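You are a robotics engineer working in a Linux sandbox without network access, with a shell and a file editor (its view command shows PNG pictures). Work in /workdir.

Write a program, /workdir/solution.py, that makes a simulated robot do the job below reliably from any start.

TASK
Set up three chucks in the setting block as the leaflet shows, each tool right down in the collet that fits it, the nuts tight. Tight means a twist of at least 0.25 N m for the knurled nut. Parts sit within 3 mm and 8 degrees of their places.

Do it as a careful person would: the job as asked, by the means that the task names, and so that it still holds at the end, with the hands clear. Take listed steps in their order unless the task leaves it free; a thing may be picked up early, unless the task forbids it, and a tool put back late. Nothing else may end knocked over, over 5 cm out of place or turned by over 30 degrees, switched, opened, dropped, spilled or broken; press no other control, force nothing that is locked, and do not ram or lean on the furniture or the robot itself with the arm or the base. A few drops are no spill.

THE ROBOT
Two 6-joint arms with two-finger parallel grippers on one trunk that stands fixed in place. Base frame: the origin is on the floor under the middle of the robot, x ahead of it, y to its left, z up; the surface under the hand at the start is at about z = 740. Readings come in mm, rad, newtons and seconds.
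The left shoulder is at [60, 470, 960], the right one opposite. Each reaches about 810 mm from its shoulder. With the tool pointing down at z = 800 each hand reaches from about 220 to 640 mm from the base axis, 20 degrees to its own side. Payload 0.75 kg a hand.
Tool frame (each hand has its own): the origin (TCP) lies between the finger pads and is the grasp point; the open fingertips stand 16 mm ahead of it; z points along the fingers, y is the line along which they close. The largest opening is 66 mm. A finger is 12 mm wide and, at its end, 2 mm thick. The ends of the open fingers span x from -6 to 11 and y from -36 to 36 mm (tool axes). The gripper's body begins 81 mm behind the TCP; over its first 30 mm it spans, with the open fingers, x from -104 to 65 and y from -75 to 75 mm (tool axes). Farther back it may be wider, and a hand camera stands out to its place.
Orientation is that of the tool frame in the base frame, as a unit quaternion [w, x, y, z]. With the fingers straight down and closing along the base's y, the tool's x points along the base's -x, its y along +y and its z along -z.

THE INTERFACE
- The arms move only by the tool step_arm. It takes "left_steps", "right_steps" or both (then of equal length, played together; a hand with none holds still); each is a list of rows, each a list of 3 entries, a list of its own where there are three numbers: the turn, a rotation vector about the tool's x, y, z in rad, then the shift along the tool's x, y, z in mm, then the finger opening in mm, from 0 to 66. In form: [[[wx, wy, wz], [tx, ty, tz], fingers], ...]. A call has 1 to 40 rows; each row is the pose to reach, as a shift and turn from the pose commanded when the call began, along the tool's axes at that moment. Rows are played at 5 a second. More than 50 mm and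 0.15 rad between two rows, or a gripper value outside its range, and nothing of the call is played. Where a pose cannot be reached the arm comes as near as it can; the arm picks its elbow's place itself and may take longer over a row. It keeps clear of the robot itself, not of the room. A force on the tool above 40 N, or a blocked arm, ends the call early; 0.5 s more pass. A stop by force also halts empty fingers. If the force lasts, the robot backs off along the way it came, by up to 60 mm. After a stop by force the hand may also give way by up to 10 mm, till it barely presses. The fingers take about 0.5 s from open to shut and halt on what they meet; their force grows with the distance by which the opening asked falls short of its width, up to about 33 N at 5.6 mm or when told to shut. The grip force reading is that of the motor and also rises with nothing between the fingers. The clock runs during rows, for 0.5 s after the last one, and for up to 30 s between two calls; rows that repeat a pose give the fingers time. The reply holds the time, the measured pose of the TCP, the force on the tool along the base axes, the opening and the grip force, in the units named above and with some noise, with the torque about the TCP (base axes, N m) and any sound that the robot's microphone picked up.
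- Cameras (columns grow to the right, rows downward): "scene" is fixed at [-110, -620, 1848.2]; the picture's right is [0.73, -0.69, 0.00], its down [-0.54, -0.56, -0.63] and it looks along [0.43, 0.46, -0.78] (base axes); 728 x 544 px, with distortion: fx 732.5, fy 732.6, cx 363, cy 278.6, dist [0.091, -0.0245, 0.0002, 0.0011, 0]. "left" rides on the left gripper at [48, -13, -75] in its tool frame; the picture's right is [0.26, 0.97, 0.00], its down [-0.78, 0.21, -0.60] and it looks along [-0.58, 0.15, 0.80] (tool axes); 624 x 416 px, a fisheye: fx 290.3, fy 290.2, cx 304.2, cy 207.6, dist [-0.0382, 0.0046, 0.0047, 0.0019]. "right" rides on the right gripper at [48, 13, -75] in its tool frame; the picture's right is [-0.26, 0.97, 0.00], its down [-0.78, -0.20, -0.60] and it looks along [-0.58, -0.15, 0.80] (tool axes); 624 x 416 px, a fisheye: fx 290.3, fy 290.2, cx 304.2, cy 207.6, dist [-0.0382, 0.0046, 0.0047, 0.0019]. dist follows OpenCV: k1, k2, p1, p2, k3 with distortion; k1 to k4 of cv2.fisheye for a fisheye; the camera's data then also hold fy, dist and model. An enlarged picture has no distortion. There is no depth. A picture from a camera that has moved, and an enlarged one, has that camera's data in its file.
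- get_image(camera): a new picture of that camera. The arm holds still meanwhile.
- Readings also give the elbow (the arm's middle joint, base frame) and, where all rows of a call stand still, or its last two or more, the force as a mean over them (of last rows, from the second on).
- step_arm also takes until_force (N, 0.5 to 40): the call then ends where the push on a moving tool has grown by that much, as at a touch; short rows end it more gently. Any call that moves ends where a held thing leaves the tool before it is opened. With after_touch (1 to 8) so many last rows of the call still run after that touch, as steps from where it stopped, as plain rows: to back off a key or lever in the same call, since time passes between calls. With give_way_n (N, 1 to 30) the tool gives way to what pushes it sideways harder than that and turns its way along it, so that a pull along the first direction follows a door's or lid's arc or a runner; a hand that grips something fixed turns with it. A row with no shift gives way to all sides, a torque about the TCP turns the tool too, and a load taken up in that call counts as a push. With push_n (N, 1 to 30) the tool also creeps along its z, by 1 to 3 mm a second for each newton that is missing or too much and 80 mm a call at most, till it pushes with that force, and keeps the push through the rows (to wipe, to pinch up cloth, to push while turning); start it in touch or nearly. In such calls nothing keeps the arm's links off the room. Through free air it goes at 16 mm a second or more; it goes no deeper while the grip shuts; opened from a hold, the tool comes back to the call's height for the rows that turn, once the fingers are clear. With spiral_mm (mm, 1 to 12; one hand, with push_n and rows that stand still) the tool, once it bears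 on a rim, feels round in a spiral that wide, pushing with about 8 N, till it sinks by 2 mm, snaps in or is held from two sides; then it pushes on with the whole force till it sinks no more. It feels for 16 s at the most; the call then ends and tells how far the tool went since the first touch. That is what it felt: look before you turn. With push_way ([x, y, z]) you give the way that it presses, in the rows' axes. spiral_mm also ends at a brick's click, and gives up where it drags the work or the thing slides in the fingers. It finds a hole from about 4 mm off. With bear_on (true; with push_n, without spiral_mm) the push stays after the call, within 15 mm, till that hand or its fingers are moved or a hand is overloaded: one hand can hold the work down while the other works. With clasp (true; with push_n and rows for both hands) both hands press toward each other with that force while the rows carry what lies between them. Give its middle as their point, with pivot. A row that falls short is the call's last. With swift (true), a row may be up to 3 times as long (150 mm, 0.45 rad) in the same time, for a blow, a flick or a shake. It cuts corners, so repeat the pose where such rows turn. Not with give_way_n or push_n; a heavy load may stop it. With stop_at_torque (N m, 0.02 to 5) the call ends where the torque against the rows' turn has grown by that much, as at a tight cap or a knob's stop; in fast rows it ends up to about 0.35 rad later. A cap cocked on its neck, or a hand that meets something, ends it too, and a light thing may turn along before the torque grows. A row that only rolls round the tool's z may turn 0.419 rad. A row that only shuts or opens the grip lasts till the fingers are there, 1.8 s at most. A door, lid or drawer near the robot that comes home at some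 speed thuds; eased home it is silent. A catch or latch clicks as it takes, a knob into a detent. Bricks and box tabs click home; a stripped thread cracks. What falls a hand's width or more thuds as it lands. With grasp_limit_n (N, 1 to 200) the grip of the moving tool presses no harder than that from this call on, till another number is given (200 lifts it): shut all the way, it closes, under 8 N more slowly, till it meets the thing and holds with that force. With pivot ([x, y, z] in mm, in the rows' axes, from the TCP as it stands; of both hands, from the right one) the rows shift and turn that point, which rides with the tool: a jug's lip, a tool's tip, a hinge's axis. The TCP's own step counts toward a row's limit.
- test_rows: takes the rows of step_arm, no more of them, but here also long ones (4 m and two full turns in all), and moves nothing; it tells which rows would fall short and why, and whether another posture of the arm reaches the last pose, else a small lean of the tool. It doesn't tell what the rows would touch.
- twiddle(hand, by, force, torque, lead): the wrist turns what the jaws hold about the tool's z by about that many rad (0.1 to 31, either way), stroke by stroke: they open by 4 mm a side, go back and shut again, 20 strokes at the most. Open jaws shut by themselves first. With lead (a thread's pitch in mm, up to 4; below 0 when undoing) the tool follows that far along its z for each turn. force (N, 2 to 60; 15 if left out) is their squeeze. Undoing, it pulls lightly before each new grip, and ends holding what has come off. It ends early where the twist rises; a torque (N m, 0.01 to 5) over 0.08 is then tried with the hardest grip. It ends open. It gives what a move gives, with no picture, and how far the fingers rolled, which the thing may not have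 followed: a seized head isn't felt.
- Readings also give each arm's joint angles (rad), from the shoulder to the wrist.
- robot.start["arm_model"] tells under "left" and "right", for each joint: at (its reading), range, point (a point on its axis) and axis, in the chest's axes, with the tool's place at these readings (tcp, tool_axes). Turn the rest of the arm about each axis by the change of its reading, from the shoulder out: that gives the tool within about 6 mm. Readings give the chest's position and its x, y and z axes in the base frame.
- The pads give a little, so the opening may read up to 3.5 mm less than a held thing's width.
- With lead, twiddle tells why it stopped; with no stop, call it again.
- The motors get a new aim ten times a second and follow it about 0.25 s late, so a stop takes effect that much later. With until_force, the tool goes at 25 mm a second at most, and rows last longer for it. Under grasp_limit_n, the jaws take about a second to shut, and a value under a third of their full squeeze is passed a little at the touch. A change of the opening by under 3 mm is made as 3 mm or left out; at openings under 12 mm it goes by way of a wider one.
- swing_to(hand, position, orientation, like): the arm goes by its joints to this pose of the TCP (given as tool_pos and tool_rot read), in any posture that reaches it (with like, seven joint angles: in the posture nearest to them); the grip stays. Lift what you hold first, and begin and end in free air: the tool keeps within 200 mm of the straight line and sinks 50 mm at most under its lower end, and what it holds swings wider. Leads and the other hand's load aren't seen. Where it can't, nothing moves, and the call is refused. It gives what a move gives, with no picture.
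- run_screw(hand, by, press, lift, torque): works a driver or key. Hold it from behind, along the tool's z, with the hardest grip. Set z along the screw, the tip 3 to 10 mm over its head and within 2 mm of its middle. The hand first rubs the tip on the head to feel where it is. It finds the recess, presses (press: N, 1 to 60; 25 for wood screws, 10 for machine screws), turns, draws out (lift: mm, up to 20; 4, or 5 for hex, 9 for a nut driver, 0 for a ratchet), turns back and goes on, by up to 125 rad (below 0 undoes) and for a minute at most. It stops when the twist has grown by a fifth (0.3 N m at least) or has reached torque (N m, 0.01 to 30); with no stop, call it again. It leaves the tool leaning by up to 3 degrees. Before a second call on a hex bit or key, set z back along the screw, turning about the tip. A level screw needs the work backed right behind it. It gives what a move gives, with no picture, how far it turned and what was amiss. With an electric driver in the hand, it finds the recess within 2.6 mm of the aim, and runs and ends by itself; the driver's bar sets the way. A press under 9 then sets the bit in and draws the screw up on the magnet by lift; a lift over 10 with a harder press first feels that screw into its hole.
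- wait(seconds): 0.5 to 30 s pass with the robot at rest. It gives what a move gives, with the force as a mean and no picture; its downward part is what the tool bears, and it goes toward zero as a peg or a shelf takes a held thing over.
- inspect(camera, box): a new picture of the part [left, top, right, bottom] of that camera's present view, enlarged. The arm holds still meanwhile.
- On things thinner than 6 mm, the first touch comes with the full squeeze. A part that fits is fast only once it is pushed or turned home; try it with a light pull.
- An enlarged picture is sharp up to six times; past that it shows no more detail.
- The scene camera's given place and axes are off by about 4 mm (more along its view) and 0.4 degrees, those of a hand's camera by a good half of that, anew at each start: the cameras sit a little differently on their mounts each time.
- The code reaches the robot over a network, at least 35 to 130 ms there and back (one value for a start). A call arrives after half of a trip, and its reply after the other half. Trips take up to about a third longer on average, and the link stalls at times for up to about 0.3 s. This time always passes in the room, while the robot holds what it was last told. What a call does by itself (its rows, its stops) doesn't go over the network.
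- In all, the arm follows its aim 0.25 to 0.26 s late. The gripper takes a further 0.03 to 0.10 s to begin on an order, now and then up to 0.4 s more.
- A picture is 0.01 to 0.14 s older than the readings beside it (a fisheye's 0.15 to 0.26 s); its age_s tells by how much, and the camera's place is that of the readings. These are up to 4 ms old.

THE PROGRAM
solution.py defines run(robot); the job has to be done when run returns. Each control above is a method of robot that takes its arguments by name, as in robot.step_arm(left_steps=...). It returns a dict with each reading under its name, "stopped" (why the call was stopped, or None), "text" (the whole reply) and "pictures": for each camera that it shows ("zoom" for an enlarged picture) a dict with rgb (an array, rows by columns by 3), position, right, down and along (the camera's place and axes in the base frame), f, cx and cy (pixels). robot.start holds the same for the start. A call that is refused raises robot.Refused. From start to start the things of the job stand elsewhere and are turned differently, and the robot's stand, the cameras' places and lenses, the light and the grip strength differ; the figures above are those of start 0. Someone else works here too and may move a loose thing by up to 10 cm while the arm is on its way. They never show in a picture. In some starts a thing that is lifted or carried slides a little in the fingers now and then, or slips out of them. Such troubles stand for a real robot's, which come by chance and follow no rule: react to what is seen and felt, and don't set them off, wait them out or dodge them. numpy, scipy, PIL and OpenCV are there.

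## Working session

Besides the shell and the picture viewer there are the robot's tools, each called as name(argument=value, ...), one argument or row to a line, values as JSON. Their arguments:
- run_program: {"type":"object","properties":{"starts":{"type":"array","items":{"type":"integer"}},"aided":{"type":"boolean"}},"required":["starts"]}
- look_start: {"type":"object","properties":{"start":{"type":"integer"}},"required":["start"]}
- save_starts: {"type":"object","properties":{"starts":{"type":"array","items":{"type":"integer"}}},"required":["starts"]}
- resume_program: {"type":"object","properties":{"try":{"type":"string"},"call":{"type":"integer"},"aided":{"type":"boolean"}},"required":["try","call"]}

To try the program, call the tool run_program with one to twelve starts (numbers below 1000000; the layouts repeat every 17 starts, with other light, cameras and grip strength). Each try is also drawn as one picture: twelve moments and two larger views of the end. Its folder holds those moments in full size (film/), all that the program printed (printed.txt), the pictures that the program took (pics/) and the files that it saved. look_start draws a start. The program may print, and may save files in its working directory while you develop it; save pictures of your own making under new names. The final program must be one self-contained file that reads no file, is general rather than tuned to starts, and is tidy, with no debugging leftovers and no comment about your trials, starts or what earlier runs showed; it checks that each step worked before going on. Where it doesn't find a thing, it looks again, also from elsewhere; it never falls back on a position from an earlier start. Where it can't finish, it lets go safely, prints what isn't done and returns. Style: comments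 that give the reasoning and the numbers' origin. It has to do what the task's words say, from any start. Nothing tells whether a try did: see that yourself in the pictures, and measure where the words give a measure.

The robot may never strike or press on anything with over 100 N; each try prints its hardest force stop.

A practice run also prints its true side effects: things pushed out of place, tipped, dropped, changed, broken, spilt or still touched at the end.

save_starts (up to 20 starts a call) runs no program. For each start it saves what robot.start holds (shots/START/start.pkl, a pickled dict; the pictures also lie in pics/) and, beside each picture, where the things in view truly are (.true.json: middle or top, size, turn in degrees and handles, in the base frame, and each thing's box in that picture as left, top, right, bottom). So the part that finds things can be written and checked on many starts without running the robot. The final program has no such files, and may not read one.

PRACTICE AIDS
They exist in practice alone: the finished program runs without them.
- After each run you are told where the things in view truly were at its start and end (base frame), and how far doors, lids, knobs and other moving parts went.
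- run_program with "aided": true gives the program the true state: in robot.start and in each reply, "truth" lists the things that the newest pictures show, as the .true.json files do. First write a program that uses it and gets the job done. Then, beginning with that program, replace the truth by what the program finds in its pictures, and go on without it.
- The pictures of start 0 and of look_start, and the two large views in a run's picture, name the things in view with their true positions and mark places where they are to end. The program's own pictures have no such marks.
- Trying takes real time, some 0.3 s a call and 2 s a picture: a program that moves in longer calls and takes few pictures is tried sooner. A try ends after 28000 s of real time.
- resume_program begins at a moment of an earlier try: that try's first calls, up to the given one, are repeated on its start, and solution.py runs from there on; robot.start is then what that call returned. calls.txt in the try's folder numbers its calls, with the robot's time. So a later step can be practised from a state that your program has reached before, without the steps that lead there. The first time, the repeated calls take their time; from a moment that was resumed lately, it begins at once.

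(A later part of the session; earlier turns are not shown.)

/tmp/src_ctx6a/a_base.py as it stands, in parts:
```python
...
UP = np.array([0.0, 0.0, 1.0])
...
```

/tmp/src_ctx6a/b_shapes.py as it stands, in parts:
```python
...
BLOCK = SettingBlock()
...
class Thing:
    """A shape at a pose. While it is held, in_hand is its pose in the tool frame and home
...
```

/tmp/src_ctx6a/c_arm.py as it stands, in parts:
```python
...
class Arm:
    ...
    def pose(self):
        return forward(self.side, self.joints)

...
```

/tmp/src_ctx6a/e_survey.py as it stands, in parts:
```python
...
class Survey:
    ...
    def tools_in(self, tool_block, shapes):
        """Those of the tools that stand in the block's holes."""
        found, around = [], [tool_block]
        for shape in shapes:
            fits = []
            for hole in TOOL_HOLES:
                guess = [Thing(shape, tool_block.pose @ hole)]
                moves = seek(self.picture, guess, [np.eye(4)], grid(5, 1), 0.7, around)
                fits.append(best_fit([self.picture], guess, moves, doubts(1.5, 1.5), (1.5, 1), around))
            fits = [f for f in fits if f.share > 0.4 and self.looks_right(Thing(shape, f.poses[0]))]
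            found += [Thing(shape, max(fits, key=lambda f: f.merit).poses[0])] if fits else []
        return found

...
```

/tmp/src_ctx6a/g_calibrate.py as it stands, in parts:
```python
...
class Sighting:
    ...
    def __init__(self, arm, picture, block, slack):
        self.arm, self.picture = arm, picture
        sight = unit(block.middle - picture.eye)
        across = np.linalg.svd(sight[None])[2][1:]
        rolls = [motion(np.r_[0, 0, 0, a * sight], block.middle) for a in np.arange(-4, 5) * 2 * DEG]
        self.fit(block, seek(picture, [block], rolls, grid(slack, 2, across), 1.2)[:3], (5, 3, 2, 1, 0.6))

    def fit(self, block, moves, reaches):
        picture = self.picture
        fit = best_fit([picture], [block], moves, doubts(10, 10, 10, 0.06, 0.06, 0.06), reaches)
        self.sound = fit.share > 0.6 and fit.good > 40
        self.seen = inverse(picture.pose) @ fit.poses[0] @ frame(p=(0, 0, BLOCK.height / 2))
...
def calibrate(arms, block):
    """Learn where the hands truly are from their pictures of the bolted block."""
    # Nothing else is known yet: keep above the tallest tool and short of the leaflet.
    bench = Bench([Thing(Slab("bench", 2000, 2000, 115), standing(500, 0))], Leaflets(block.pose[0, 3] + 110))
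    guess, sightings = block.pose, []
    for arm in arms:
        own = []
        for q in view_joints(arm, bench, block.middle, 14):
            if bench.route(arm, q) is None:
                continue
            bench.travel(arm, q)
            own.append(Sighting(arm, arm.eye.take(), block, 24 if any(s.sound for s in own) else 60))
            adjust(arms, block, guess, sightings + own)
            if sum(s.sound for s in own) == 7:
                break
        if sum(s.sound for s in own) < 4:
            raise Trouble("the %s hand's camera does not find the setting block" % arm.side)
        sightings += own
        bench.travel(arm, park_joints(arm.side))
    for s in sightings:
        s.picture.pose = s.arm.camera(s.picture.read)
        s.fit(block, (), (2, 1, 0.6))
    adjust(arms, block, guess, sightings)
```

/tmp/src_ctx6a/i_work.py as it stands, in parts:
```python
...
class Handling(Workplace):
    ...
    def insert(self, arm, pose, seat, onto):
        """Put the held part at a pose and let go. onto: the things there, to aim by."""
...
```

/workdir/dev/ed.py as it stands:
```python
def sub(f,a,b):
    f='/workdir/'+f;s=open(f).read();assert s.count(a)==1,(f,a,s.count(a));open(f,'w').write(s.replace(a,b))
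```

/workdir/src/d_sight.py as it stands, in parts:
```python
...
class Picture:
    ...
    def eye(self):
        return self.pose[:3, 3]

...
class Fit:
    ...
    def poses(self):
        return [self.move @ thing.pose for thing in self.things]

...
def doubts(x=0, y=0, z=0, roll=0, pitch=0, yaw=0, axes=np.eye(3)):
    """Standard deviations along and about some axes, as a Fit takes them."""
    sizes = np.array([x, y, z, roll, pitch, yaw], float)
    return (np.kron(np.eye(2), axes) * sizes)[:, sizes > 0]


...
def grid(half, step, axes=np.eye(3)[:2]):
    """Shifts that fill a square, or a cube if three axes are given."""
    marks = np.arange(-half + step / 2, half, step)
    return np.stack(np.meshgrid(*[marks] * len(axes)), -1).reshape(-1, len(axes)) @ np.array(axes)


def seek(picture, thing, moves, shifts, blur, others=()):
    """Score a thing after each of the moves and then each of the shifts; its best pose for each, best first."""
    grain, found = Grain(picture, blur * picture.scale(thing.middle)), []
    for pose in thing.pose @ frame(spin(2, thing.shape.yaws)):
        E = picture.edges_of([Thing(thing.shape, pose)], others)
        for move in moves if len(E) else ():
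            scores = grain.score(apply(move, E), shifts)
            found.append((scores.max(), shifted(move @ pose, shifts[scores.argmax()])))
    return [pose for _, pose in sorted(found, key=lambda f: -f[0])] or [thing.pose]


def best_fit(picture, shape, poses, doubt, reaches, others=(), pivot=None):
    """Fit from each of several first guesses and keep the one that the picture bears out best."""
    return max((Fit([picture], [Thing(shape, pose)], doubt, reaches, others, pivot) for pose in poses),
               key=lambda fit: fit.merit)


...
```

```bash
cd /workdir; cat src/h_job.py
```

```text
# ------------------------------------------------------------------- the work

# The leaflet's chucks T1 to T3, each from the bottom up.
CHUCKS = [(BODY, collet, tool, NUT) for collet, tool in zip(COLLETS, TOOLS)]
LIKE_PARTS = [([NUT], 3), ([BODY], 3), (COLLETS, 3)] + [([tool], 1) for tool in TOOLS]


class Workplace:
    """The arms and what is known of the bench; it keeps that knowledge up to date."""

    def __init__(self, robot):
        self.arms = [Arm(robot, side) for side in ("right", "left")]
        self.scene = Camera(robot)
        self.block = self.overview = None
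        self.bench = Bench([])
        self.stacks = [[], [], []]
        self.misses = []          # tool poses from which a part was not where it should be

    def prepare(self):
        """Find the setting block, and bring both hands and the scene camera to agree on it."""
        for arm in self.arms:
            arm.swing(park_joints(arm.side))
        yaws = np.arange(-12, 13, 2) * DEG
        self.block = (Survey(self.scene.take()).slab(BLOCK, yaws, [])
                      or Survey(self.scene.mosaic(BENCH_CORNERS, 1.2)).slab(BLOCK, yaws, []))
        if not self.block:
            raise Trouble("the setting block is not in sight")
        calibrate(self.arms, self.block)
        self.bench = Bench([self.block])
        view, block = self.scene.view, self.block
        picture = self.scene.take(apply(block.pose, BLOCK.outline(BLOCK.height)[:, 0]), 25)
        shift = seek(picture, [block], [np.eye(4)], grid(30, 1.5), 1.0)[0][:3, 3]
        doubt = doubts(3, 3, 5, 0.005, 0.005, 0.005, view.pose[:3, :3])
        fit = Fit([picture], [block], doubt, (3, 2, 1, 0.6), pivot=view.eye,
                  start=np.r_[np.linalg.solve(doubt[:3, :3], shift), 0, 0, 0])
        view.pose = inverse(fit.move) @ view.pose

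    def socket(self, k):
        """The pose of a body that is home in socket k, a little deeper if anything."""
        return self.block.pose @ frame(p=(0, BLOCK.SOCKETS[k], BLOCK.height + 1 - BODY.SHANK_LENGTH))

    def on_block(self, thing):
        return any(length((thing.pose - self.socket(k))[:2, 3]) < 15 for k in range(3))

    def park(self, but=None):
        for arm in self.arms:
            if arm is not but and np.abs(arm.joints - park_joints(arm.side)).max() > 0.1:
                self.bench.travel(arm, park_joints(arm.side))

    def find(self, shape):
        """The part of this shape to fit next. It looks again if need be, at last with the hands."""
        if not self.spares(shape) or self.disturbed():
            self.survey()
        if not self.spares(shape):
            self.search(shape)
        if not self.spares(shape):
            raise Trouble("no %s is in sight" % shape.name)
        # One that is stuck in the chuck comes first. Else from left to right, as the sockets go.
        return max(self.spares(shape), key=lambda part: (self.on_block(part), part.pose[1, 3]))

    def spares(self, shape):
        return [t for t in self.bench.things if t.shape is shape and not t.lost and t not in sum(self.stacks, [])]

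    def disturbed(self):
        """Whether a loose thing has left its place, as far as the arms leave the bench in view."""
        if any(thing.lost for thing in self.bench.things):
            return True
        picture = self.scene.take()
        grain, links = Grain(picture, 0.5), np.vstack([arm.links() for arm in self.arms])
        for thing in self.bench.things:
            beside = length(np.cross(links - thing.middle, unit(picture.eye - thing.middle))).min()
            if beside > 100 + thing.shape.radius and not self.on_block(thing):
                E = picture.edges_of([thing], self.bench.besides(thing))
                # A thing in its place scores 0.35 or more, the bare bench 0.15 at most.
                if len(E) > 15 and grain.score(E, grid(6, 1.5)).max() < 0.22:
                    say("GONE", thing.shape.name, thing.middle, grain.score(E, grid(6, 1.5)).max())
                    return True
        return False

    def survey(self):
        """Find anew all that stands or lies loose on the bench."""
        self.park()
        self.overview = Survey(self.scene.mosaic(BENCH_CORNERS, 1.6))
        self.complete(self.overview, [t for t in self.bench.things if self.on_block(t) and not t.lost])
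        self.name_collets()

    def search(self, shape):
        """Look over the bench with the hands' cameras, which see past what hides it from the scene camera."""
        for arm, ys in zip(self.arms, ((-330, -100), (50, 260))):
            self.park(but=arm)
            for point in [np.array([x, y, TABLE]) for y in ys for x in (350, 560)]:
                for q in view_joints(arm, self.bench, point, 1):
                    self.bench.travel(arm, q, WIDE_OPEN)
                    self.complete(Survey(arm.eye.take()), self.bench.things)
                if self.spares(shape):
                    return

    def complete(self, survey, known):
        """Add to the known things those that are missing and that the survey shows."""
        known, yaws = list(known), np.arange(0, 180, 3) * DEG

        def having(shapes):
            return [t for t in known if t.shape in shapes]

        for shape, riders in ((TOOL_BLOCK, [Thing(TOOLS[1], hole) for hole in TOOL_HOLES]), (CHUCK_BLOCK, [])):
            if not having([shape]):
                known += filter(None, [survey.slab(shape, yaws, known, riders)])
        for tool_block in having([TOOL_BLOCK]):
            known += survey.tools_in(tool_block, [tool for tool in TOOLS if not having([tool])])
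        # The leaflet's drawings of the parts must not be taken for parts.
        behind = max(Clutter(self.overview, self.block, known).foot - 30, self.block.pose[0, 3] + 105)
        for lying in (False, True):
            for shapes, count in LIKE_PARTS:
                if len(having(shapes)) < count:
                    free = [s for s in shapes if len(shapes) == 1 or not having([s])]
                    known += survey.parts(free, count - len(having(shapes)), known, behind, lying,
                                          [tool[:3, 3] for tool in self.misses])
        self.bench = Bench(known, Clutter(self.overview, self.block, known))
        say("survey", behind, [(t.shape.name[:8], *np.round(t.middle[:2]).tolist()) + (() if t.upright else ("lying",)) for t in known])

    def name_collets(self):
        """Tell the loose collets apart by their bores; a lying one is what is left over."""
        collets = [t for t in self.bench.things if t.shape in COLLETS]
        loose = [t for t in collets if not self.on_block(t)]
        shapes = [s for s in COLLETS if s not in [t.shape for t in collets if t not in loose]]
        bores = {}
        for collet in [t for t in loose if t.upright]:
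            picture = self.scene.take(collet.middle[None])
            collet.pose = Fit([picture], [collet], doubts(2, 2, 1), (1.5, 1, 0.6), self.bench.besides(collet)).poses[0]
            bores[collet] = bore_of(picture, collet)
        say("bores", list(bores.values()))
        names = min(permutations(shapes, len(loose)),
                    key=lambda order: sum((bores.get(t, s.bore) - s.bore) ** 2 for t, s in zip(loose, order)))
        for collet, shape in zip(loose, names):
            collet.shape = shape

    def locate(self, arm, part, slack):
        """Find a resting part within slack of its place; returns the hand's picture, or None."""
        others = self.bench.besides(part)
        picture = arm.eye.take(part.points, slack + 3)
        turns = [motion(np.r_[0, 0, 0, a * UP], part.middle) for a in ([0] if part.upright else np.arange(-4, 5) * 0.03)]
        doubt = doubts(2, 2, 2, 0.006, 0.006) if part.upright else doubts(2, 2, 2, 0.03, 0.03, 0.03)
        moves = seek(picture, [part], turns, grid(slack, 0.7), 0.5, others)[:2]
        fit = best_fit([picture], [part], moves, doubt, (1.5, 1, 0.7, 0.5, 0.4), others)
        say("locate", part.shape.name, fit.poses[0][:3, 3] - part.pose[:3, 3], fit.good, fit.seen)
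        if fit.share < 0.5:
            sketch(picture, [fit], "unfound")
            return None
        part.pose = fit.poses[0]
        if part.shape is BODY:
            self.read_yaw(picture, part)
        return picture

    def read_yaw(self, picture, body):
        """Turn a body's pose so that its flats lie as the picture shows them, if it shows them clearly."""
        others, yaws = self.bench.besides(body), np.arange(0, 180, 3) * DEG
        scores = yaw_scores(picture, body, others, yaws)
        best = yaws[scores.argmax()]
        rival = scores[np.abs(wrapped(yaws - best, np.pi)) > 15 * DEG].max()
        say("yaw", round(wrapped(best, np.pi) / DEG), "%.3f %.3f" % (scores.max(), rival))
        if scores.max() > 0.1 and scores.max() > 1.12 * rival:
            body.pose = body.pose @ standing(0, 0, 0, wrapped(best, np.pi))
            doubt = doubts(0.3, 0.3, 0.3, 0.002, 0.002, 0.04, body.pose[:3, :3])
            body.pose = Fit([picture], [body], doubt, (1, 0.5, 0.4), others).poses[0]
            body.yaw_known = True

    def look_in_hand(self, arm, also=np.zeros((0, 3)), fresh=False):
        """Measure how the part sits in the fingers; fresh: they have only just shut on it.
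        Returns the picture, which also takes in some points, or None if it doesn't show the part."""
        part, others = arm.held, self.bench.besides(arm.held)
        part.pose = arm.held_pose
        picture = arm.eye.take(np.vstack([part.points, part.points - (0 if fresh else 18) * UP, also]), 4)
        part.pose, tcp, across = arm.held_pose, arm.pose[:3, 3], arm.pose[:3, 1]
        ahead = unit(np.cross(across, UP))
        axes = np.stack([ahead, across, np.cross(ahead, across)], 1)
        if fresh:
            # The shutting fingers push it over the bench and set it parallel to themselves.
            doubt = wide = doubts(1.5, 1.5, 0.4, 0.01, 0.01, 0.01, axes)
            turns, shifts = np.arange(-3, 4)[:, None] * DEG * ahead, grid(5, 0.5, [ahead, across])
        else:
            # Between flat pads it can only slide along them and swivel about the line that joins them.
            doubt, wide = doubts(1, 0.2, 1, 0.002, 0.02, 0.002, axes), doubts(1, 1, 1, 0.01, 0.02, 0.01, axes)
            turns, shifts = np.arange(-32, 33, 2)[:, None] * DEG * across, grid(40, 1.0, [ahead, UP])
            shifts = shifts[(np.abs(shifts @ ahead) < 8) & (shifts[:, 2] < 12)]
        if part.shape is BODY:
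            doubt, wide = (np.hstack([d, doubts(yaw=0.03, axes=part.pose[:3, :3])]) for d in (doubt, wide))
        fit = Fit([picture], [part], doubt, (1, 0.5, 0.4), others, tcp)
        moves = seek(picture, [part], [motion(np.r_[0, 0, 0, t], tcp) for t in turns], shifts, 0.5, others)[:3]
        rival = best_fit([picture], [part], moves, wide, (1.5, 1, 0.5, 0.4), others, tcp)
        say("in hand", part.shape.name, fresh, *[(difference(f.poses[0], part.pose).reshape(2, 3) @ axes * [[1], [57]]).ravel() for f in (fit, rival)], "%d/%d %d/%d" % (fit.good, fit.seen, rival.good, rival.seen))
        # One picture tells little about depth, so a fit farther off has to be clearly better.
        fit = rival if rival.merit > (1.1 if fresh else 1.5) * fit.merit else fit
        if fit.share < 0.55:
            sketch(picture, [fit], "unheld")
            return None
        part.pose = fit.poses[0]
        if part.shape is BODY and not part.yaw_known:
            self.read_yaw(picture, part)
        part.in_hand = inverse(arm.pose) @ part.pose
        return picture

    def align(self, picture, things, about):
        """The small motion that brings the block and what is on it to where a picture shows them."""
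        fit = Fit([picture], things, doubts(2, 2, 0.5, 0.002, 0.002, 0.004), (2, 1, 0.5, 0.4),
                  self.bench.besides(*things), about)
        say("align", fit.doubt @ fit.u * [1, 1, 1, 57, 57, 57], fit.good, fit.seen)
        return fit.move if fit.share > 0.3 else np.eye(4)

    def look_on_block(self, arm, part, seat):
        """Measure a part that should be at a seat against what is under it; tells whether it is seen."""
        under = [t for t in self.bench.besides(part) if self.on_block(t) and not t.lost]
        part.pose = seat
        picture = arm.eye.take(part.points, 14)
        picture.pose = inverse(self.align(picture, under, seat[:3, 3])) @ picture.pose
        others = self.bench.besides(part)
        moves = [np.eye(4)] + seek(picture, [part], [np.eye(4)], np.arange(-6, 35, 0.4)[:, None] * UP, 0.4, others)
        fit = best_fit([picture], [part], moves, doubts(0.5, 0.5, 2, 0.02, 0.02), (1.5, 1, 0.5, 0.4), others)
        say("SEATED", part.shape.name, difference(fit.poses[0], seat) * [1, 1, 1, 57, 57, 57], fit.good, fit.seen)
        sketch(picture, [fit], "seated")
        part.pose = fit.poses[0]
        return fit.share > 0.5
```

```bash
cd /workdir; cat src/i_work.py
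```

```text
# How a part goes into its place.
#   height: of its foot above the socket's floor, once it is there
#   short:  it is let go this far above that; below 0 it is aimed deeper, to be sure that it bears
#   depth:  how far above that aim it meets the rim
#   push:   the most that it is pushed with (N); from about 11 N on it would slide in the fingers
#   slack:  how far off its height it may be measured afterwards
Seat = namedtuple("Seat", "height short depth push slack")
# A collet's last 6 mm are left to its weight: the fingers would meet the body's rim.
SEATS = [Seat(0, 0, 31, 6, 2.5), Seat(40, 6, 20, 6, 3.5), Seat(40, 0, 40, 6, 2.2), Seat(61.5, -4, 10.5, 4, 2.2)]
ON_BENCH, IN_TOOL_BLOCK = Seat(0, -5, 13, 2, 0), Seat(0, -2, 30, 5, 0)


class Handling(Workplace):
    """Picks parts up, carries them and puts them into their places."""

    DETOUR = 8.0          # the cost of setting a part down for another grasp

    def goal_costs(self, arm, part, hold, goal, rise):
        """The cost of each grasp at the goal, where round parts may be turned at will and a body by half turns."""
        cost = 1.5 * self.bench.awkwardness(arm.side, goal @ hold.grasps, hold.opening, rise, [part])
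        if part.yaw_known:
            return np.minimum(cost, np.roll(cost, len(hold.HEADINGS) // 2, 1))
        return cost.min(1, keepdims=True)

    def best_grasp(self, part, hold, goal, rise):
        """The arm and the grasp that suit both the part's place and its goal."""
        found, tools = [], part.pose @ hold.grasps
        for arm in self.arms:
            cost = self.bench.awkwardness(arm.side, tools, hold.opening, hold.rise)
            # A grasp that doesn't suit the goal still serves to set the part down elsewhere.
            cost += np.minimum(self.goal_costs(arm, part, hold, goal, rise), self.DETOUR)
            for miss in self.misses:
                # After a miss, come from another side: the camera then has another view.
                alike = (tools[..., :3, :3] * miss[:3, :3]).sum((-1, -2)) > 2.8
                cost += 3 * (alike & (length(tools[..., :3, 3] - miss[:3, 3]) < 30))
            found.append((cost.min(), arm, hold.grasps.reshape(-1, 4, 4)[cost.argmin()]))
        cost, arm, grasp = min(found, key=lambda f: f[0])
        say("grasp", part.shape.name, part.middle, arm.side, "cost %.1f tilt %.0f" % (cost, np.arccos(-grasp[2, 2]) / DEG))
        if not np.isfinite(cost):
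            part.lost = True
            raise Trouble("no hand can take the " + part.shape.name)
        return arm, grasp

    def hover(self, part, hold, goal, rise):
        """Bring an open hand over the part and see just where it is; returns the arm and the tool's pose to grip at."""
        for _ in range(3):
            arm, grasp = self.best_grasp(part, hold, goal, rise)
            planned, known = part.pose, part.yaw_known
            self.park(but=arm)
            self.bench.travel(arm, backward(arm.side, shifted(planned @ grasp, hold.rise * UP)), hold.opening)
            picture = self.locate(arm, part, 12)
            if picture is None:
                part.lost = True
                self.misses.append(planned @ grasp)
                raise Trouble("the %s is not where it was" % part.shape.name)
            if part.shape in COLLETS and part.upright:
                self.check_bore(picture, part)
            # A body's flats show only from near by, and they may call for another grasp.
            if part.yaw_known == known and length(difference(part.pose, planned)[3:]) < 0.2:
                return arm, part.pose @ grasp
        raise Trouble("the %s's flats are not clear" % part.shape.name)

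    def check_bore(self, picture, collet):
        bore = bore_of(picture, collet)
        say("bore", bore, collet.shape.bore, unit(picture.eye - collet.middle)[2])
        others = [t for shape in COLLETS for t in self.spares(shape) if t is not collet]
        for other in others:
            if abs(bore - other.shape.bore) < 0.5:
                collet.shape, other.shape = other.shape, collet.shape
                raise Trouble("this is the " + collet.shape.name)

    def pick(self, part, goal, rise):
        """Take a part with a grasp that suits its goal, and lift it; returns the arm."""
        hold = (HOLDS if part.upright else LYING_HOLDS)[part.shape]
        arm, tool = self.hover(part, hold, goal, rise)
        if length((tool - arm.pose)[:2, 3]) > 4:
            arm.glide(arm.line(shifted(tool, hold.rise * UP)), speed=60)
        arm.glide(arm.line(tool), speed=60)
        before = part.middle
        self.locate(arm, part, 3)
        tool = shifted(tool, part.middle - before)
        if length((tool - arm.pose)[:3, 3]) > 2.5:
            arm.reach(tool, 2.5)
        arm.grip(0)
        say("gap", arm.gap, arm.squeeze)
        if not -4.5 < arm.gap - hold.width < 2:
            part.lost = True
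            raise Trouble("the fingers did not close on the " + part.shape.name)
        part.in_hand, arm.held = inverse(arm.pose) @ part.pose, part
        self.look_in_hand(arm, fresh=True)
        part.home = part.pose
        arm.rise(rise - 20 if self.on_block(part) else hold.rise)
        if self.look_in_hand(arm) is None or hold.slide(part) > 10:
            raise Trouble("the %s has slid in the fingers" % part.shape.name)
        return arm

    def best_turn(self, arm, goal, rise):
        """The cost of the goal for the held part, and the goal turned about its axis as suits the hand."""
        part = arm.held
        goals = goal @ frame(spin(2, np.array([0, np.pi]) if part.shape is BODY else Hold.HEADINGS))
        cost = self.bench.awkwardness(arm.side, arm.holding_at(goals), HOLDS[part.shape].opening, rise)
        return cost.min(), goals[cost.argmin()]

    def free_spots(self, radius, arms):
        """A few bare spots on the bench, apart from each other, that suit the arms."""
        spots = np.c_[grid(320, 20, np.eye(2)) + (400, 0), np.full(1024, TABLE)]
        spots = spots[(spots[:, 0] > max(270, self.block.pose[0, 3] - 220)) & (spots[:, 0] < 500)]
        disc = grid(radius, 9)[length(grid(radius, 9)) < radius + 3]
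        spots = spots[self.bench.clearance(frame(p=spots + 10 * UP), disc) > 5]
        # Both hands are most at ease some 480 mm from their shoulders.
        order = sum((length((spots - SHOULDER[arm.side])[:, :2]) - 480) ** 2 for arm in arms)
        found = []
        while len(found) < 6 and np.isfinite(order).any():
            found.append(spots[order.argmin()])
            order[length(spots - found[-1]) < 55] = np.inf
        return found

    def relay(self, arm, goal, rise):
        """Set the held part on a free spot from which a better grasp leads to the goal."""
        part, bench, hold = arm.held, self.bench, HOLDS[arm.held.shape]
        there = {a: self.goal_costs(a, part, hold, goal, rise) for a in self.arms}
        taker, found = min(self.arms, key=lambda a: there[a].min()), []
        for spot in self.free_spots(max(45, part.shape.height / 2 + 10), (arm, taker)):
            poses = frame(spin(2, Hold.HEADINGS), spot)
            if part.shape not in TOOLS:
                here = {a: bench.awkwardness(a.side, poses[0] @ hold.grasps, hold.opening, hold.rise) for a in self.arms}
                cost = bench.awkwardness(arm.side, arm.holding_at(poses), hold.opening, hold.rise) + [
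                    min((np.roll(here[a], -k, 1) + there[a]).min() for a in self.arms) for k in range(len(poses))]
                found.append((cost.min(), poses[cost.argmin()]))
            if lean_of(part.home) > 30 * DEG:
                # If this grasp can't stand it up, lay it down with its foot away from the taker.
                poses = poses @ shifted(part.home, -np.r_[Thing(part.shape, part.home).middle[:2], TABLE])
                cost = (bench.awkwardness(arm.side, arm.holding_at(poses), hold.opening, hold.rise)
                        + 20 + 5 * poses[:, :2, 2] @ unit((spot - SHOULDER[taker.side])[:2]))
                found.append((cost.min(), poses[cost.argmin()]))
        cost, pose = min(found, key=lambda f: f[0], default=(np.inf, None))
        if not np.isfinite(cost):
            raise Trouble("no free spot to regrip the " + part.shape.name)
        say("relay", cost, pose[:3, 3], yaw_of(pose) / DEG, lean_of(pose) / DEG)
        self.set_down(arm, pose, ON_BENCH)

    def set_down(self, arm, pose, seat):
        part = arm.held
        self.insert(arm, pose, seat, [])
        part.pose = shifted(pose, (part.pose - pose)[:3, 3] * [1, 1, 0])

    def clear_height(self, goal, seat, onto):
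        """How far above its aim a part's foot is clear of all that it goes into or over."""
        tops = [t.pose[2, 3] + t.shape.height - goal[2, 3] for t in onto]
        return max([seat.depth] + tops)

    def insert(self, arm, pose, seat, onto):
        """Put the held part at a pose and let go. onto: the things there, to aim by."""
        part, goal = arm.held, shifted(pose, seat.short * UP)
        clear, aim = self.clear_height(goal, seat, onto), goal
        miss = difference(arm.held_pose, goal)
        if length(miss[:2]) > 8 or length(miss[3:]) > 0.2:
            self.bench.travel(arm, backward(arm.side, arm.holding_at(shifted(goal, (clear + 30) * UP))))
            self.look_in_hand(arm)
        # A nut stops for a look above the tool, and again above the thread.
        heights = [clear + 9] * (clear > seat.depth + 10) + [seat.depth + 9] * 8
        for tries, height in enumerate(heights):
            if tries or onto or arm.held_pose[2, 3] - goal[2, 3] > height:
                arm.glide(arm.line(arm.holding_at(shifted(aim, height * UP))), speed=30 if height < clear else 50)
            if onto:
                # If it has bounced off the rim three times, the flats may have been misread.
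                part.yaw_known &= tries != 3
                picture = self.look_in_hand(arm, apply(goal, round_edges(24, seat.depth, 4)[:, 0]))
                if picture is None:
                    raise Trouble("the %s is not seen in the fingers" % part.shape.name)
                aim = self.align(picture, onto, goal[:3, 3]) @ goal
            # It is in once it has got past the chamfers.
            if height < seat.depth + 10 and self.lower(arm, aim, seat) < seat.depth - 3.5:
                self.let_go(arm)
                return
        raise Trouble("the %s does not go in" % part.shape.name)

    def lower(self, arm, goal, seat):
        """Lower the held part in short steps, pushing harder where it is held up; returns how far it stays above."""
        push, lowest, stalls = 0.0, np.inf, 0
        while True:
            left = arm.held_pose[2, 3] - goal[2, 3]
            say("  lower", difference(arm.held_pose, goal) * [1, 1, 1, 57, 57, 57], push, arm.reply[arm.side + "_wrist_force"])
            if left < lowest - 1:
                push, lowest, stalls = min(max(push - 2, 0), 2), left, 0
            else:
                push, stalls = push + 1.5 * (left < seat.depth + 3), stalls + 1
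            if left < 0.7 or push > seat.push or stalls > 7:
                return left
            step = arm.holding_at(shifted(goal, (left - 3) * UP))
            arm.follow([backward(arm.side, step)], free=left > seat.depth + 6, push=push)

    def let_go(self, arm):
        """Ease off first: a hand that opens under load lurches down."""
        part = arm.held
        arm.relax()
        part.pose, part.in_hand, arm.held = arm.held_pose, None, None
        arm.grip(HOLDS[part.shape].opening)
        arm.rise(HOLDS[part.shape].rise)

    def put_in(self, part, pose, seat, onto):
        """Fetch a part and put it at a pose on the block; returns the arm, which waits above it."""
        goal = shifted(pose, seat.short * UP)
        rise = self.clear_height(goal, seat, onto) + 30
        for regrips in range(4):
            upright = part.upright
            arm = self.pick(part, goal, rise)
            cost, turned = self.best_turn(arm, goal, rise)
            say("turn cost", cost)
            # A tool can't be stood on the bench; any other part that lay is stood up first.
            if cost < (15 if part.shape in TOOLS else 0 if not upright else 10 if regrips else 4):
                self.insert(arm, shifted(turned, -seat.short * UP), seat, onto)
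                return arm
            self.relay(arm, goal, rise)
        raise Trouble("no grasp brings the %s to the block" % part.shape.name)

    def withdraw(self):
        """After trouble: put back what is held, and take the hands up out of the work."""
        for arm in self.arms:
            for _ in range(4):
                try:
                    self.back_out(arm)
                    break
                except Trouble as trouble:
                    print(trouble)

    def back_out(self, arm):
        part = arm.held
        if not part and arm.opening == 0 and arm.gap > 2.5:
            arm.grip(arm.gap + 10)
        # At a height of 920 the hand and what it holds are clear of the tallest chuck.
        if arm.pose[2, 3] < 910 and not (part and length((arm.held_pose - part.home)[:2, 3]) < 8):
            arm.rise(920 - arm.pose[2, 3])
        if part:
            raised = lean_of(part.home) < 30 * DEG and part.shape in TOOLS
            self.set_down(arm, part.home, IN_TOOL_BLOCK if raised else ON_BENCH)
```

```bash
cd /workdir; cat src/j_screw.py; cat dev/hooks.py; cat dev/P.py dev/ed.py dev/lg.py dev/ms.py
```

```text
class Job(Handling):
    """Builds up the chucks, checks each part and tightens the nuts."""

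    TRIES = 7
    PITCH = 1.5
    TIGHT_HEIGHT = 57.3       # of a nut's foot above the socket's floor, about three turns down the thread
    STROKE_OPENING = 59.0

    def __init__(self, robot):
        super().__init__(robot)
        self.tight = [False] * 3

    def fit_next(self, k):
        """Fit the next part of chuck k, and see that it is home."""
        stack = self.stacks[k]
        shape, seat = CHUCKS[k][len(stack)], SEATS[len(stack)]
        pose = shifted(self.socket(k), seat.height * UP)
        for _ in range(self.TRIES):
            part = None
            try:
                part = self.find(shape)
                arm = self.put_in(part, pose, seat, [self.block] + stack)
                part.lost = not self.look_on_block(arm, part, frame(part.pose[:3, :3], pose[:3, 3]))
            except Trouble as trouble:
                print("T%d: %s" % (k + 1, trouble))
                self.withdraw()
                if not part or length((part.pose - pose)[:2, 3]) > 20:
                    continue
                part.lost = True
            # A part that slipped over the chuck may have fallen into it.
            if part.lost and not self.look_again(part, pose):
                continue
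            miss = difference(part.pose, pose)
            if abs(miss[2]) < seat.slack and length(miss[:2]) < 3 and lean_of(part.pose) < 3 * DEG:
                part.pose = pose if shape is not NUT else shifted(pose, miss[2] * UP)
                stack.append(part)
                return
            print("T%d: the %s is not home" % (k + 1, shape.name))
        raise Trouble("the %s could not be fitted" % shape.name)

    def look_again(self, part, pose):
        """Look for a part at its seat from up to three other places."""
        arm = min(self.arms, key=lambda a: length(pose[:3, 3] - SHOULDER[a.side]))
        self.park(but=arm)
        for q in view_joints(arm, self.bench, Thing(part.shape, pose).middle, 3, (150, 190)):
            self.bench.travel(arm, q, WIDE_OPEN)
            if self.look_on_block(arm, part, pose):
                part.lost = False
                break
        return not part.lost

    def best_sweep(self, nut):
        """The arm, the tilt, the first heading and the length of the longest stroke, up to a quarter turn."""
        hold, found = HOLDS[NUT], []
        for arm in self.arms:
            costs = self.bench.awkwardness(arm.side, standing(*nut.pose[:3, 3]) @ hold.grasps, self.STROKE_OPENING, 0)
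            for tilt, cost in zip(hold.tilts, costs):
                for k, first in enumerate(hold.HEADINGS):
                    run = np.roll(cost, -k - 1)[::-1][:19]
                    steps = np.argmax(np.r_[run, np.inf] > 4.5) - 1
                    if steps > 1 and self.can_rise(arm, standing(*nut.pose[:3, 3]) @ hold.grasp(first, tilt)):
                        found.append((steps - run[:steps + 1].mean(), arm, tilt, first, steps * 5 * DEG))
        if not found:
            raise Trouble("no hand can turn the nut")
        return max(found, key=lambda f: f[0])[1:]

    @staticmethod
    def can_rise(arm, tool):
        return joint_room(backward(arm.side, shifted(tool, np.array([[20], [40]]) * UP))).min() > 0

    def screw(self, nut):
        """Turn a nut, stroke by stroke, until two strokes in a row are stopped by its twist.

        The block is too far off for a hand straight above it, which twiddle needs. So the
        tilted hand swings round the nut's axis instead. Returns the arm, which waits above.
        """
        hold = HOLDS[NUT]
        arm, tilt, first, span = self.best_sweep(nut)
        say("sweep", arm.side, tilt / DEG, first / DEG, span / DEG)

        def at(headings, rise=0.0):
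            return shifted(standing(*nut.pose[:3, 3]) @ hold.grasp(headings, tilt), rise * UP)

        self.park(but=arm)
        self.bench.travel(arm, backward(arm.side, at(first, hold.rise)), self.STROKE_OPENING)
        self.locate(arm, nut, 4)
        arm.glide(arm.line(at(first, hold.rise - 15)), speed=50)
        arm.glide(arm.line(at(first)), speed=50)
        self.locate(arm, nut, 2)
        turned = stops = 0
        while stops < 2 and turned < 9 * np.pi:
            if length((at(first) - arm.pose)[:3, 3]) > 3:
                arm.reach(at(first), 3)
            arm.grip(0)
            if abs(arm.gap - hold.width) > 4:
                raise Trouble("the fingers did not close on the nut")
            # Near the seat the strokes are short: fingers that slip for long work their way off the nut.
            stroke = min(span, 25 * DEG) if stops or turned > 6.3 * np.pi else span
            path = at(np.linspace(first, first - stroke, 20), np.linspace(0, -1, 20)[:, None])
            start = arm.pose
            stopped = arm.glide(backward(arm.side, path), speed=100, free=False, stop_at_torque=self.twist(arm))
            made = -difference(arm.pose, start)[5]
            say("stroke %.0f" % (made / DEG), stopped, difference(arm.pose, at(first - made))[:3], arm.squeeze, arm.reply[arm.side + "_ft_torque"])
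            stops = (stops + 1 if made < 20 * DEG else 1) if stopped else 0
            turned += made
            nut.pose = shifted(nut.pose, -min(made, max(6.2 * np.pi - turned + made, 0)) / (2 * np.pi) * self.PITCH * UP)
            arm.grip(self.STROKE_OPENING)
            if not arm.aim_known:
                arm.swing(arm.joints)
            arm.glide(backward(arm.side, at(np.linspace(first - made, first, 20))), speed=150)
        say("turns", turned / 2 / np.pi)
        arm.rise(hold.rise)
        if stops < 2:
            raise Trouble("the nut does not come tight")
        return arm

    @staticmethod
    def twist(arm):
        """The twist to stop at. The pads slip on the knurl at about 0.02 N m for each newton
        of the grip; it has to be well under that, and above the 0.25 N m asked for."""
        return float(np.clip(0.016 * arm.squeeze, 0.27, 0.4))

    def tighten(self, k):
        nut = self.stacks[k][-1]
        seat = shifted(self.socket(k), self.TIGHT_HEIGHT * UP)
        for _ in range(3):
            try:
                arm = self.screw(nut)
            except Trouble as trouble:
                print("T%d: %s" % (k + 1, trouble))
                self.withdraw()
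                continue
            # A nut that binds on its way would stand higher.
            nut.lost = not self.look_on_block(arm, nut, seat)
            seen = not nut.lost or self.look_again(nut, seat)
            nut.pose, nut.lost = shifted(seat, (nut.pose - seat)[2, 3] * seen * UP), False
            if seen and nut.pose[2, 3] - seat[2, 3] < 1.8:
                self.tight[k] = True
                return
            print("T%d: the nut is not seen right down" % (k + 1))
        raise Trouble("the nut could not be tightened")

    def work(self):
        """The leaflet's steps: all bodies, all collets, all tools, then each nut."""
        self.prepare()
        for stage in range(4):
            for k in range(3):
                self.fit_next(k)
                checkpoint(self, "%d%d" % (stage, k))
                if stage == 3:
                    self.tighten(k)

    def undone(self):
        return ["T%d: %s" % (k + 1, ", ".join([s.name for s in CHUCKS[k][len(self.stacks[k]):]] + ["tightening"]))
                for k in range(3) if not self.tight[k]]


def run(robot):
    job = Job(robot)
    try:
        job.work()
    except Trouble as trouble:
        print("Giving up:", trouble)
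        job.withdraw()
    try:
        job.park()
    except Trouble as trouble:
        print(trouble)
    print("Not done - " + "; ".join(job.undone()) if job.undone() else "All three chucks are set up and tight.")
# ---- dev hooks
import pickle, time, io, base64, zlib, traceback
np.set_printoptions(precision=2,suppress=True,linewidth=200)
_OUT=[None];_T0=time.time()
class Counted:
    def __init__(s,r,n=0):s._r=r;s.n=n;s.start=r.start;s.Refused=r.Refused;s.clock=0;s.truth=r.start.get('truth')
    def __getattr__(s,k):
        f=getattr(s._r,k)
        def g(**kw):
            s.n+=1;x=f(**kw);s.clock=x.get('clock',s.clock);s.truth=x.get('truth',s.truth);return x
        return g
R=[None]
def say(*a):
    if _OUT[0] is None:_OUT[0]=open('out.txt','w')
    print('[%d %.0f]'%(R[0].n,R[0].clock) if R[0] else '',*a,file=_OUT[0],flush=True)
def _consts():
    d={s.name:s for s in [BODY,NUT,BLOCK,TOOL_BLOCK,CHUCK_BLOCK]+COLLETS+TOOLS};return d
class _P(pickle.Pickler):
    def persistent_id(s,o):
        if isinstance(o,Counted):return 'robot'
        if isinstance(o,(Lathe,Slab)) and _consts().get(o.name) is o:return o.name
        if isinstance(o,np.ndarray) and o.size>100000:return 'big'
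        if isinstance(o,type) and globals().get(o.__name__) is o and o.__module__==Arm.__module__:return 'cls:'+o.__name__
        return None
    def reducer_override(s,o):
        if type(o).__module__==Arm.__module__ and not isinstance(o,type) and hasattr(o,'__dict__') and not callable(o):
            return object.__new__,(type(o),),o.__dict__
        return NotImplemented
class _U(pickle.Unpickler):
    def persistent_load(s,k):
        return R[0] if k=='robot' else None if k=='big' else globals()[k[4:]] if k.startswith('cls:') else _consts()[k]
def checkpoint(job,name):
    b=io.BytesIO();_P(b).dump((R[0].n if R[0] else 0,job));open('cp_%s.pkl'%name,'wb').write(b.getvalue());say('checkpoint',name)
def restore(data):
    n,job=_U(io.BytesIO(data)).load()
    if R[0]:R[0].n=n
    return job
def sketch(pic,fits,name,s=1):
    im=cv2.resize((255*(pic.rgb/255.)**.8).astype(np.uint8),None,fx=s,fy=s,interpolation=cv2.INTER_CUBIC)
    for f in fits:
        if not f.seen:continue
        E=apply(f.move@inverse(f.last_move),f.edges[0])
        for u,g in zip(pic.project(E),f.found):
            if np.abs(u).max()<3000:cv2.polylines(im,[(((u[1:4]+.5)*s-.5)*16).astype(np.int32)],False,(0,255,0) if g else (255,0,0),1,cv2.LINE_AA,4)
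    cv2.imwrite('s%03d_%s.jpg'%(R[0].n if R[0] else 0,name),im[...,::-1])
_imp=Fit.improve
def _improve(s,*a):
    s.last_move=s.move;return _imp(s,*a)
Fit.improve=_improve
LOG=[];PICS=[]
_play=Arm.play
def _play2(s,aims,opening=None,**o):
    r0=s.read.copy()
    try:return _play(s,aims,opening,**o)
    finally:_log(s,r0,aims)
def _log(s,r0,aims):
    x=s.reply['stopped']
    if x or s.reply.get('sound'):say('!!',x,s.reply.get('sound'))
    LOG.append(dict(n=R[0].n,t=R[0].clock,side=s.side,aim=s.aim.copy(),read=s.read.copy(),r0=r0,dir=s.direction.copy(),F=np.array(s.reply[s.side+'_wrist_force']),T=np.array(s.reply[s.side+'_ft_torque']),sq=s.squeeze,gap=s.gap,w=s.held.shape.weight if s.held else 0,stop=x,err=s.error.copy(),rows=len(aims),lag=s.expected_lag(s.read,s.direction),tag=TAG[0]))
TAG=['']
Arm.play=_play2
_dev=Camera.develop
def _dev2(s,data):
    p=_dev(s,data)
    if R[0]:
        J=JOB[0];th=[(t.shape.name,t.pose if t.in_hand is None else [a for a in J.arms if a.held is t][0].pose@t.in_hand,t.in_hand is not None) for t in J.bench.things] if J and hasattr(J,'bench') else []
        PICS.append(dict(n=R[0].n,cam=s.name,pose=p.pose.copy(),tool=s.arm.pose if s.arm else None,gap=s.arm.gap if s.arm else 0,things=th,key=(round(data['cx'],1),round(data['cy'],1),int(data['rgb'][::16,::16].sum())),tag=TAG[0]))
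    return p
Camera.develop=_dev2
JOB=[None]
_print=print
def print(*a,**k):
    _print(*a,**k)
    if not k and R[0]:say('PRINT',*a)
_init=Job.__init__
def _init2(s,r):_init(s,r);JOB[0]=s
Job.__init__=_init2
_run=run
def tr(*names):
    T=R[0].truth
    if not T:return
    T=T['things'] if isinstance(T,dict) else T
    return [(t['name'][:9],t['centre'],t['yaw'],t.get('tilt')) for t in T if any(n in t['name'] for n in names)]
def run(robot):
    R[0]=robot=Counted(robot)
    try:
        if 'main' in globals():
            JOB[0]=job=restore(CP) if CP else Job(robot);main(job)
        else:_run(robot)
    except Exception:say(traceback.format_exc())
    finally:pickle.dump(dict(log=LOG,pics=PICS),open('log.pkl','wb'));say('real',time.time()-_T0)
from S import *
def pics(d,cond=lambda r:True):
    """logged pictures of a run as (record, Picture)"""
    P=[r for r in pickle.load(open(d+'/log.pkl','rb'))['pics']];F={}
    for f in glob.glob(d+'/pics/*.json'):
        if 'true' in f:continue
        c=json.load(open(f));F.setdefault((round(c['cx'],1),round(c['cy'],1)),[]).append(f)
    for r in P:
        if not cond(r):continue
        for f in F.get(r['key'][:2],[]):
            rgb=cv2.imread(f.replace('.json','.png'))[...,::-1].copy()
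            if int(rgb[::16,::16].sum())==r['key'][2]:
                c=json.load(open(f));c['rgb']=rgb;hand=r['cam']!='scene'
                th=[Thing(SHAPES[n],T) for n,T,h in r['things'] if n in SHAPES];r['held']=([t for t,x in zip(th,r['things']) if x[2]]+[None])[0];r['T']=th;r['file']=f
                yield r,Picture(c,r['pose'],[Thing(Gripper(r['gap']),r['tool'])] if hand else [],1.1 if hand and c.get('model')!='fisheye' else .7);break
def sub(f,a,b):
    f='/workdir/'+f;s=open(f).read();assert s.count(a)==1,(f,a,s.count(a));open(f,'w').write(s.replace(a,b))
import sys;sys.path.insert(0,'/workdir/dev')
from S import *
L=pickle.load(open(sys.argv[1]+'/log.pkl','rb'))['log'];a=[int(x) for x in sys.argv[2:]]
for r in L:
    if any(x<=r['n']<=y for x,y in zip(a[::2],a[1::2])):
        T=forward(r['side'],r['read']+r['err'][:6]);print(r['n'],'%.1f'%r['t'],r['side'][0],T[:3,3],'gap',r['gap'],'F',r['F'],'T',r['T'],'lag',np.round((r['read']-r['aim']-r['lag'])*1e3),r['stop'] or '')
import sys,glob,cv2;sys.path.insert(0,'/workdir/dev')
from mont import mont
a=sys.argv[1:];cols=int(a[0]);sc=float(a[1]);F=[f for g in a[2:] for f in sorted(glob.glob(g))];print([f.split('/')[-1] for f in F])
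mont([cv2.imread(f)[...,::-1].copy() for f in F],cols=cols,scale=sc)
```

```bash
cd /workdir; cat > /tmp/e1.py <<'EOF'
import sys;sys.path.insert(0,'/workdir/dev')
from ed import sub
sub('src/e_survey.py','''                guess = [Thing(shape, tool_block.pose @ hole)]
                moves = seek(self.picture, guess, [np.eye(4)], grid(5, 1), 0.7, around)
                fits.append(best_fit([self.picture], guess, moves, doubts(1.5, 1.5), (1.5, 1), around))
''','''                poses = seek(self.picture, Thing(shape, tool_block.pose @ hole), STILL, grid(5, 1), 0.7, around)
                fits.append(best_fit(self.picture, shape, poses[:2], doubts(1.5, 1.5), (1.5, 1), around))
''')
sub('src/d_sight.py','''def seek(picture, thing, moves''','''STILL = [np.eye(4)]


def seek(picture, thing, moves''')
sub('src/g_calibrate.py','''        self.fit(block, seek(picture, [block], rolls, grid(slack, 2, across), 1.2)[:3], (5, 3, 2, 1, 0.6))

    def fit(self, block, moves, reaches):
        picture = self.picture
        fit = best_fit([picture], [block], moves, doubts(10, 10, 10, 0.06, 0.06, 0.06), reaches)
''','''        self.fit([block.pose] + seek(picture, block, rolls, grid(slack, 2, across), 1.2)[:3], (5, 3, 2, 1, 0.6))

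    def fit(self, poses, reaches):
        picture = self.picture
        fit = best_fit(picture, BLOCK, poses, doubts(10, 10, 10, 0.06, 0.06, 0.06), reaches)
''')
sub('src/g_calibrate.py','s.fit(block, (), (2, 1, 0.6))','s.fit([block.pose], (2, 1, 0.6))')
sub('src/h_job.py','shift = seek(picture, [block], [np.eye(4)], grid(30, 1.5), 1.0)[0][:3, 3]','shift = (seek(picture, block, STILL, grid(30, 1.5), 1.0)[0] - block.pose)[:3, 3]')
sub('src/h_job.py','''        moves = seek(picture, [part], turns, grid(slack, 0.7), 0.5, others)[:2]
        fit = best_fit([picture], [part], moves, doubt, (1.5, 1, 0.7, 0.5, 0.4), others)
''','''        poses = [part.pose] + seek(picture, part, turns, grid(slack, 0.7), 0.5, others)[:2]
        fit = best_fit(picture, part.shape, poses, doubt, (1.5, 1, 0.7, 0.5, 0.4), others)
''')
sub('src/h_job.py','doubt = doubts(0.3, 0.3, 0.3, 0.002, 0.002, 0.04, body.pose[:3, :3])','doubt = doubts(0.3, 0.3, 0.3, 0.002, 0.002, 0.025, body.pose[:3, :3])')
sub('src/h_job.py','''        moves = [np.eye(4)] + seek(picture, [part], [np.eye(4)], np.arange(-6, 35, 0.4)[:, None] * UP, 0.4, others)
        fit = best_fit([picture], [part], moves, doubts(0.5, 0.5, 2, 0.02, 0.02), (1.5, 1, 0.5, 0.4), others)
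''','''        poses = [seat] + seek(picture, part, STILL, np.arange(-6, 35, 0.4)[:, None] * UP, 0.4, others)[:2]
        fit = best_fit(picture, part.shape, poses, doubts(0.5, 0.5, 2, 0.02, 0.02), (1.5, 1, 0.5, 0.4), others)
''')
EOF
python3 /tmp/e1.py; grep -n "def best_fit" -A8 /tmp/src_ctx6a/d_sight.py; grep -n "def seek" -A12 /tmp/src_ctx6a/d_sight.py; cat /tmp/t26.py; cat dev/S.py; ls runs | tail -8
```

```text
209:def best_fit(pictures, things, moves, doubt, reaches, others=(), pivot=None):
210-    """Fit from each of several first guesses and keep the one that the pictures bear out best."""
211-    fits = [Fit(pictures, [Thing(t.shape, move @ t.pose) for t in things], doubt, reaches, others, pivot)
212-            for move in list(moves) or [np.eye(4)]]
213-    return max(fits, key=lambda fit: fit.merit)
214-
215-
216-class Camera:
217-    """Takes pictures, whole or enlarged round given points. arm is None for the scene camera."""
198:def seek(picture, things, moves, shifts, blur, others=()):
199-    """Score the things after each of the moves and then each of the shifts; best first."""
200-    grain = Grain(picture, blur * picture.scale(things[0].middle))
201-    E = picture.edges_of(things, others)
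202-    found = []
203-    for move in moves if len(E) else ():
204-        scores = grain.score(apply(move, E), shifts)
205-        found.append((scores.max(), frame(p=shifts[scores.argmax()]) @ move))
206-    return [move for _, move in sorted(found, key=lambda f: -f[0])]
207-
208-
209-def best_fit(pictures, things, moves, doubt, reaches, others=(), pivot=None):
210-    """Fit from each of several first guesses and keep the one that the pictures bear out best."""
import sys;sys.path.insert(0,'dev')
from P import *
import S
class Eye:
    def take(s,*a):return s.p
class A:
    held_pose=property(lambda s:s.pose@s.held.in_hand)
ims=[]
for d in sys.argv[1:]:
  ih=None
  for r,p in pics(d,lambda r:r['cam']!='scene' and r['n']>52):
    h=r['held']
    if h is None:ih=None;continue
    W=Workplace.__new__(Workplace);W.bench=Bench(r['T']);fresh=ih is None
    a=A();a.eye=Eye();a.eye.p=p;a.pose=r['tool'];a.held=h;h.in_hand=inverse(a.pose)@h.pose if fresh else ih;h.yaw_known=True;msg=[]
    S.say=lambda *x:msg.append(x);S.sketch=lambda *x:0
    ok=W.look_in_hand(a,fresh=fresh);m=msg[0];ih=h.in_hand
    f=lambda x:' '.join('%5.1f'%v for v in x)
    print(d[-9:],r['n'],h.shape.name[:7],'F' if fresh else ' ',f(m[3]),'|',f(m[4]),m[5],'y=%.1f'%apply(ih,HOLDS[h.shape].z*UP)[1],'' if ok else 'NONE')
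import sys,glob,json,pickle,time
sys.path.insert(0,'/workdir/dev')
exec(compile(''.join(open(f).read() for f in sorted(glob.glob('/workdir/src/*.py')))+open('/workdir/dev/hooks.py').read(),'src','exec'))
from mont import mont
def loadpic(path,pose=None):
    c=json.load(open(path.replace('.png','.json')));c['rgb']=cv2.imread(path)[...,::-1].copy()
    return Picture(c,stated_camera(c) if pose is None else pose)
def draw(pic,E,good=None,s=1,im=None,gamma=.8):
    if im is None:im=cv2.resize((255*(pic.rgb/255.)**gamma).astype(np.uint8),None,fx=s,fy=s,interpolation=cv2.INTER_CUBIC)
    for i,u in enumerate(pic.project(E)):
        if np.abs(u).max()<3000:cv2.polylines(im,[(((u[1:4]+.5)*s-.5)*16).astype(np.int32)],False,(0,255,0) if good is None or good[i] else (255,0,0),1,cv2.LINE_AA,4)
    return im
def drawfit(pic,f,s=1,im=None):return draw(pic,apply(f.move@inverse(f.last_move),f.edges[0]),f.found,s,im)
def crop(im,u,w,h):
    u=np.int32(u);return cv2.getRectSubPix(im,(w,h),(float(u[0]),float(u[1])))
def loadcp(f):return restore(open(f,'rb').read())
def truths(s):
    T={}
    for f in glob.glob('/workdir/shots/%d/pics/*.true.json'%(s%17)):
        for t in json.load(open(f))['things']:T[(t['name'],tuple(t['centre']))]=t
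    return list(T.values())
SHAPES={s.name:s for s in [BODY,NUT,BLOCK,TOOL_BLOCK,CHUCK_BLOCK]+COLLETS+TOOLS}
030_start21
030_start31
030_start32
030_start33
031_start21
031_start31
031_start32
031_start33
```

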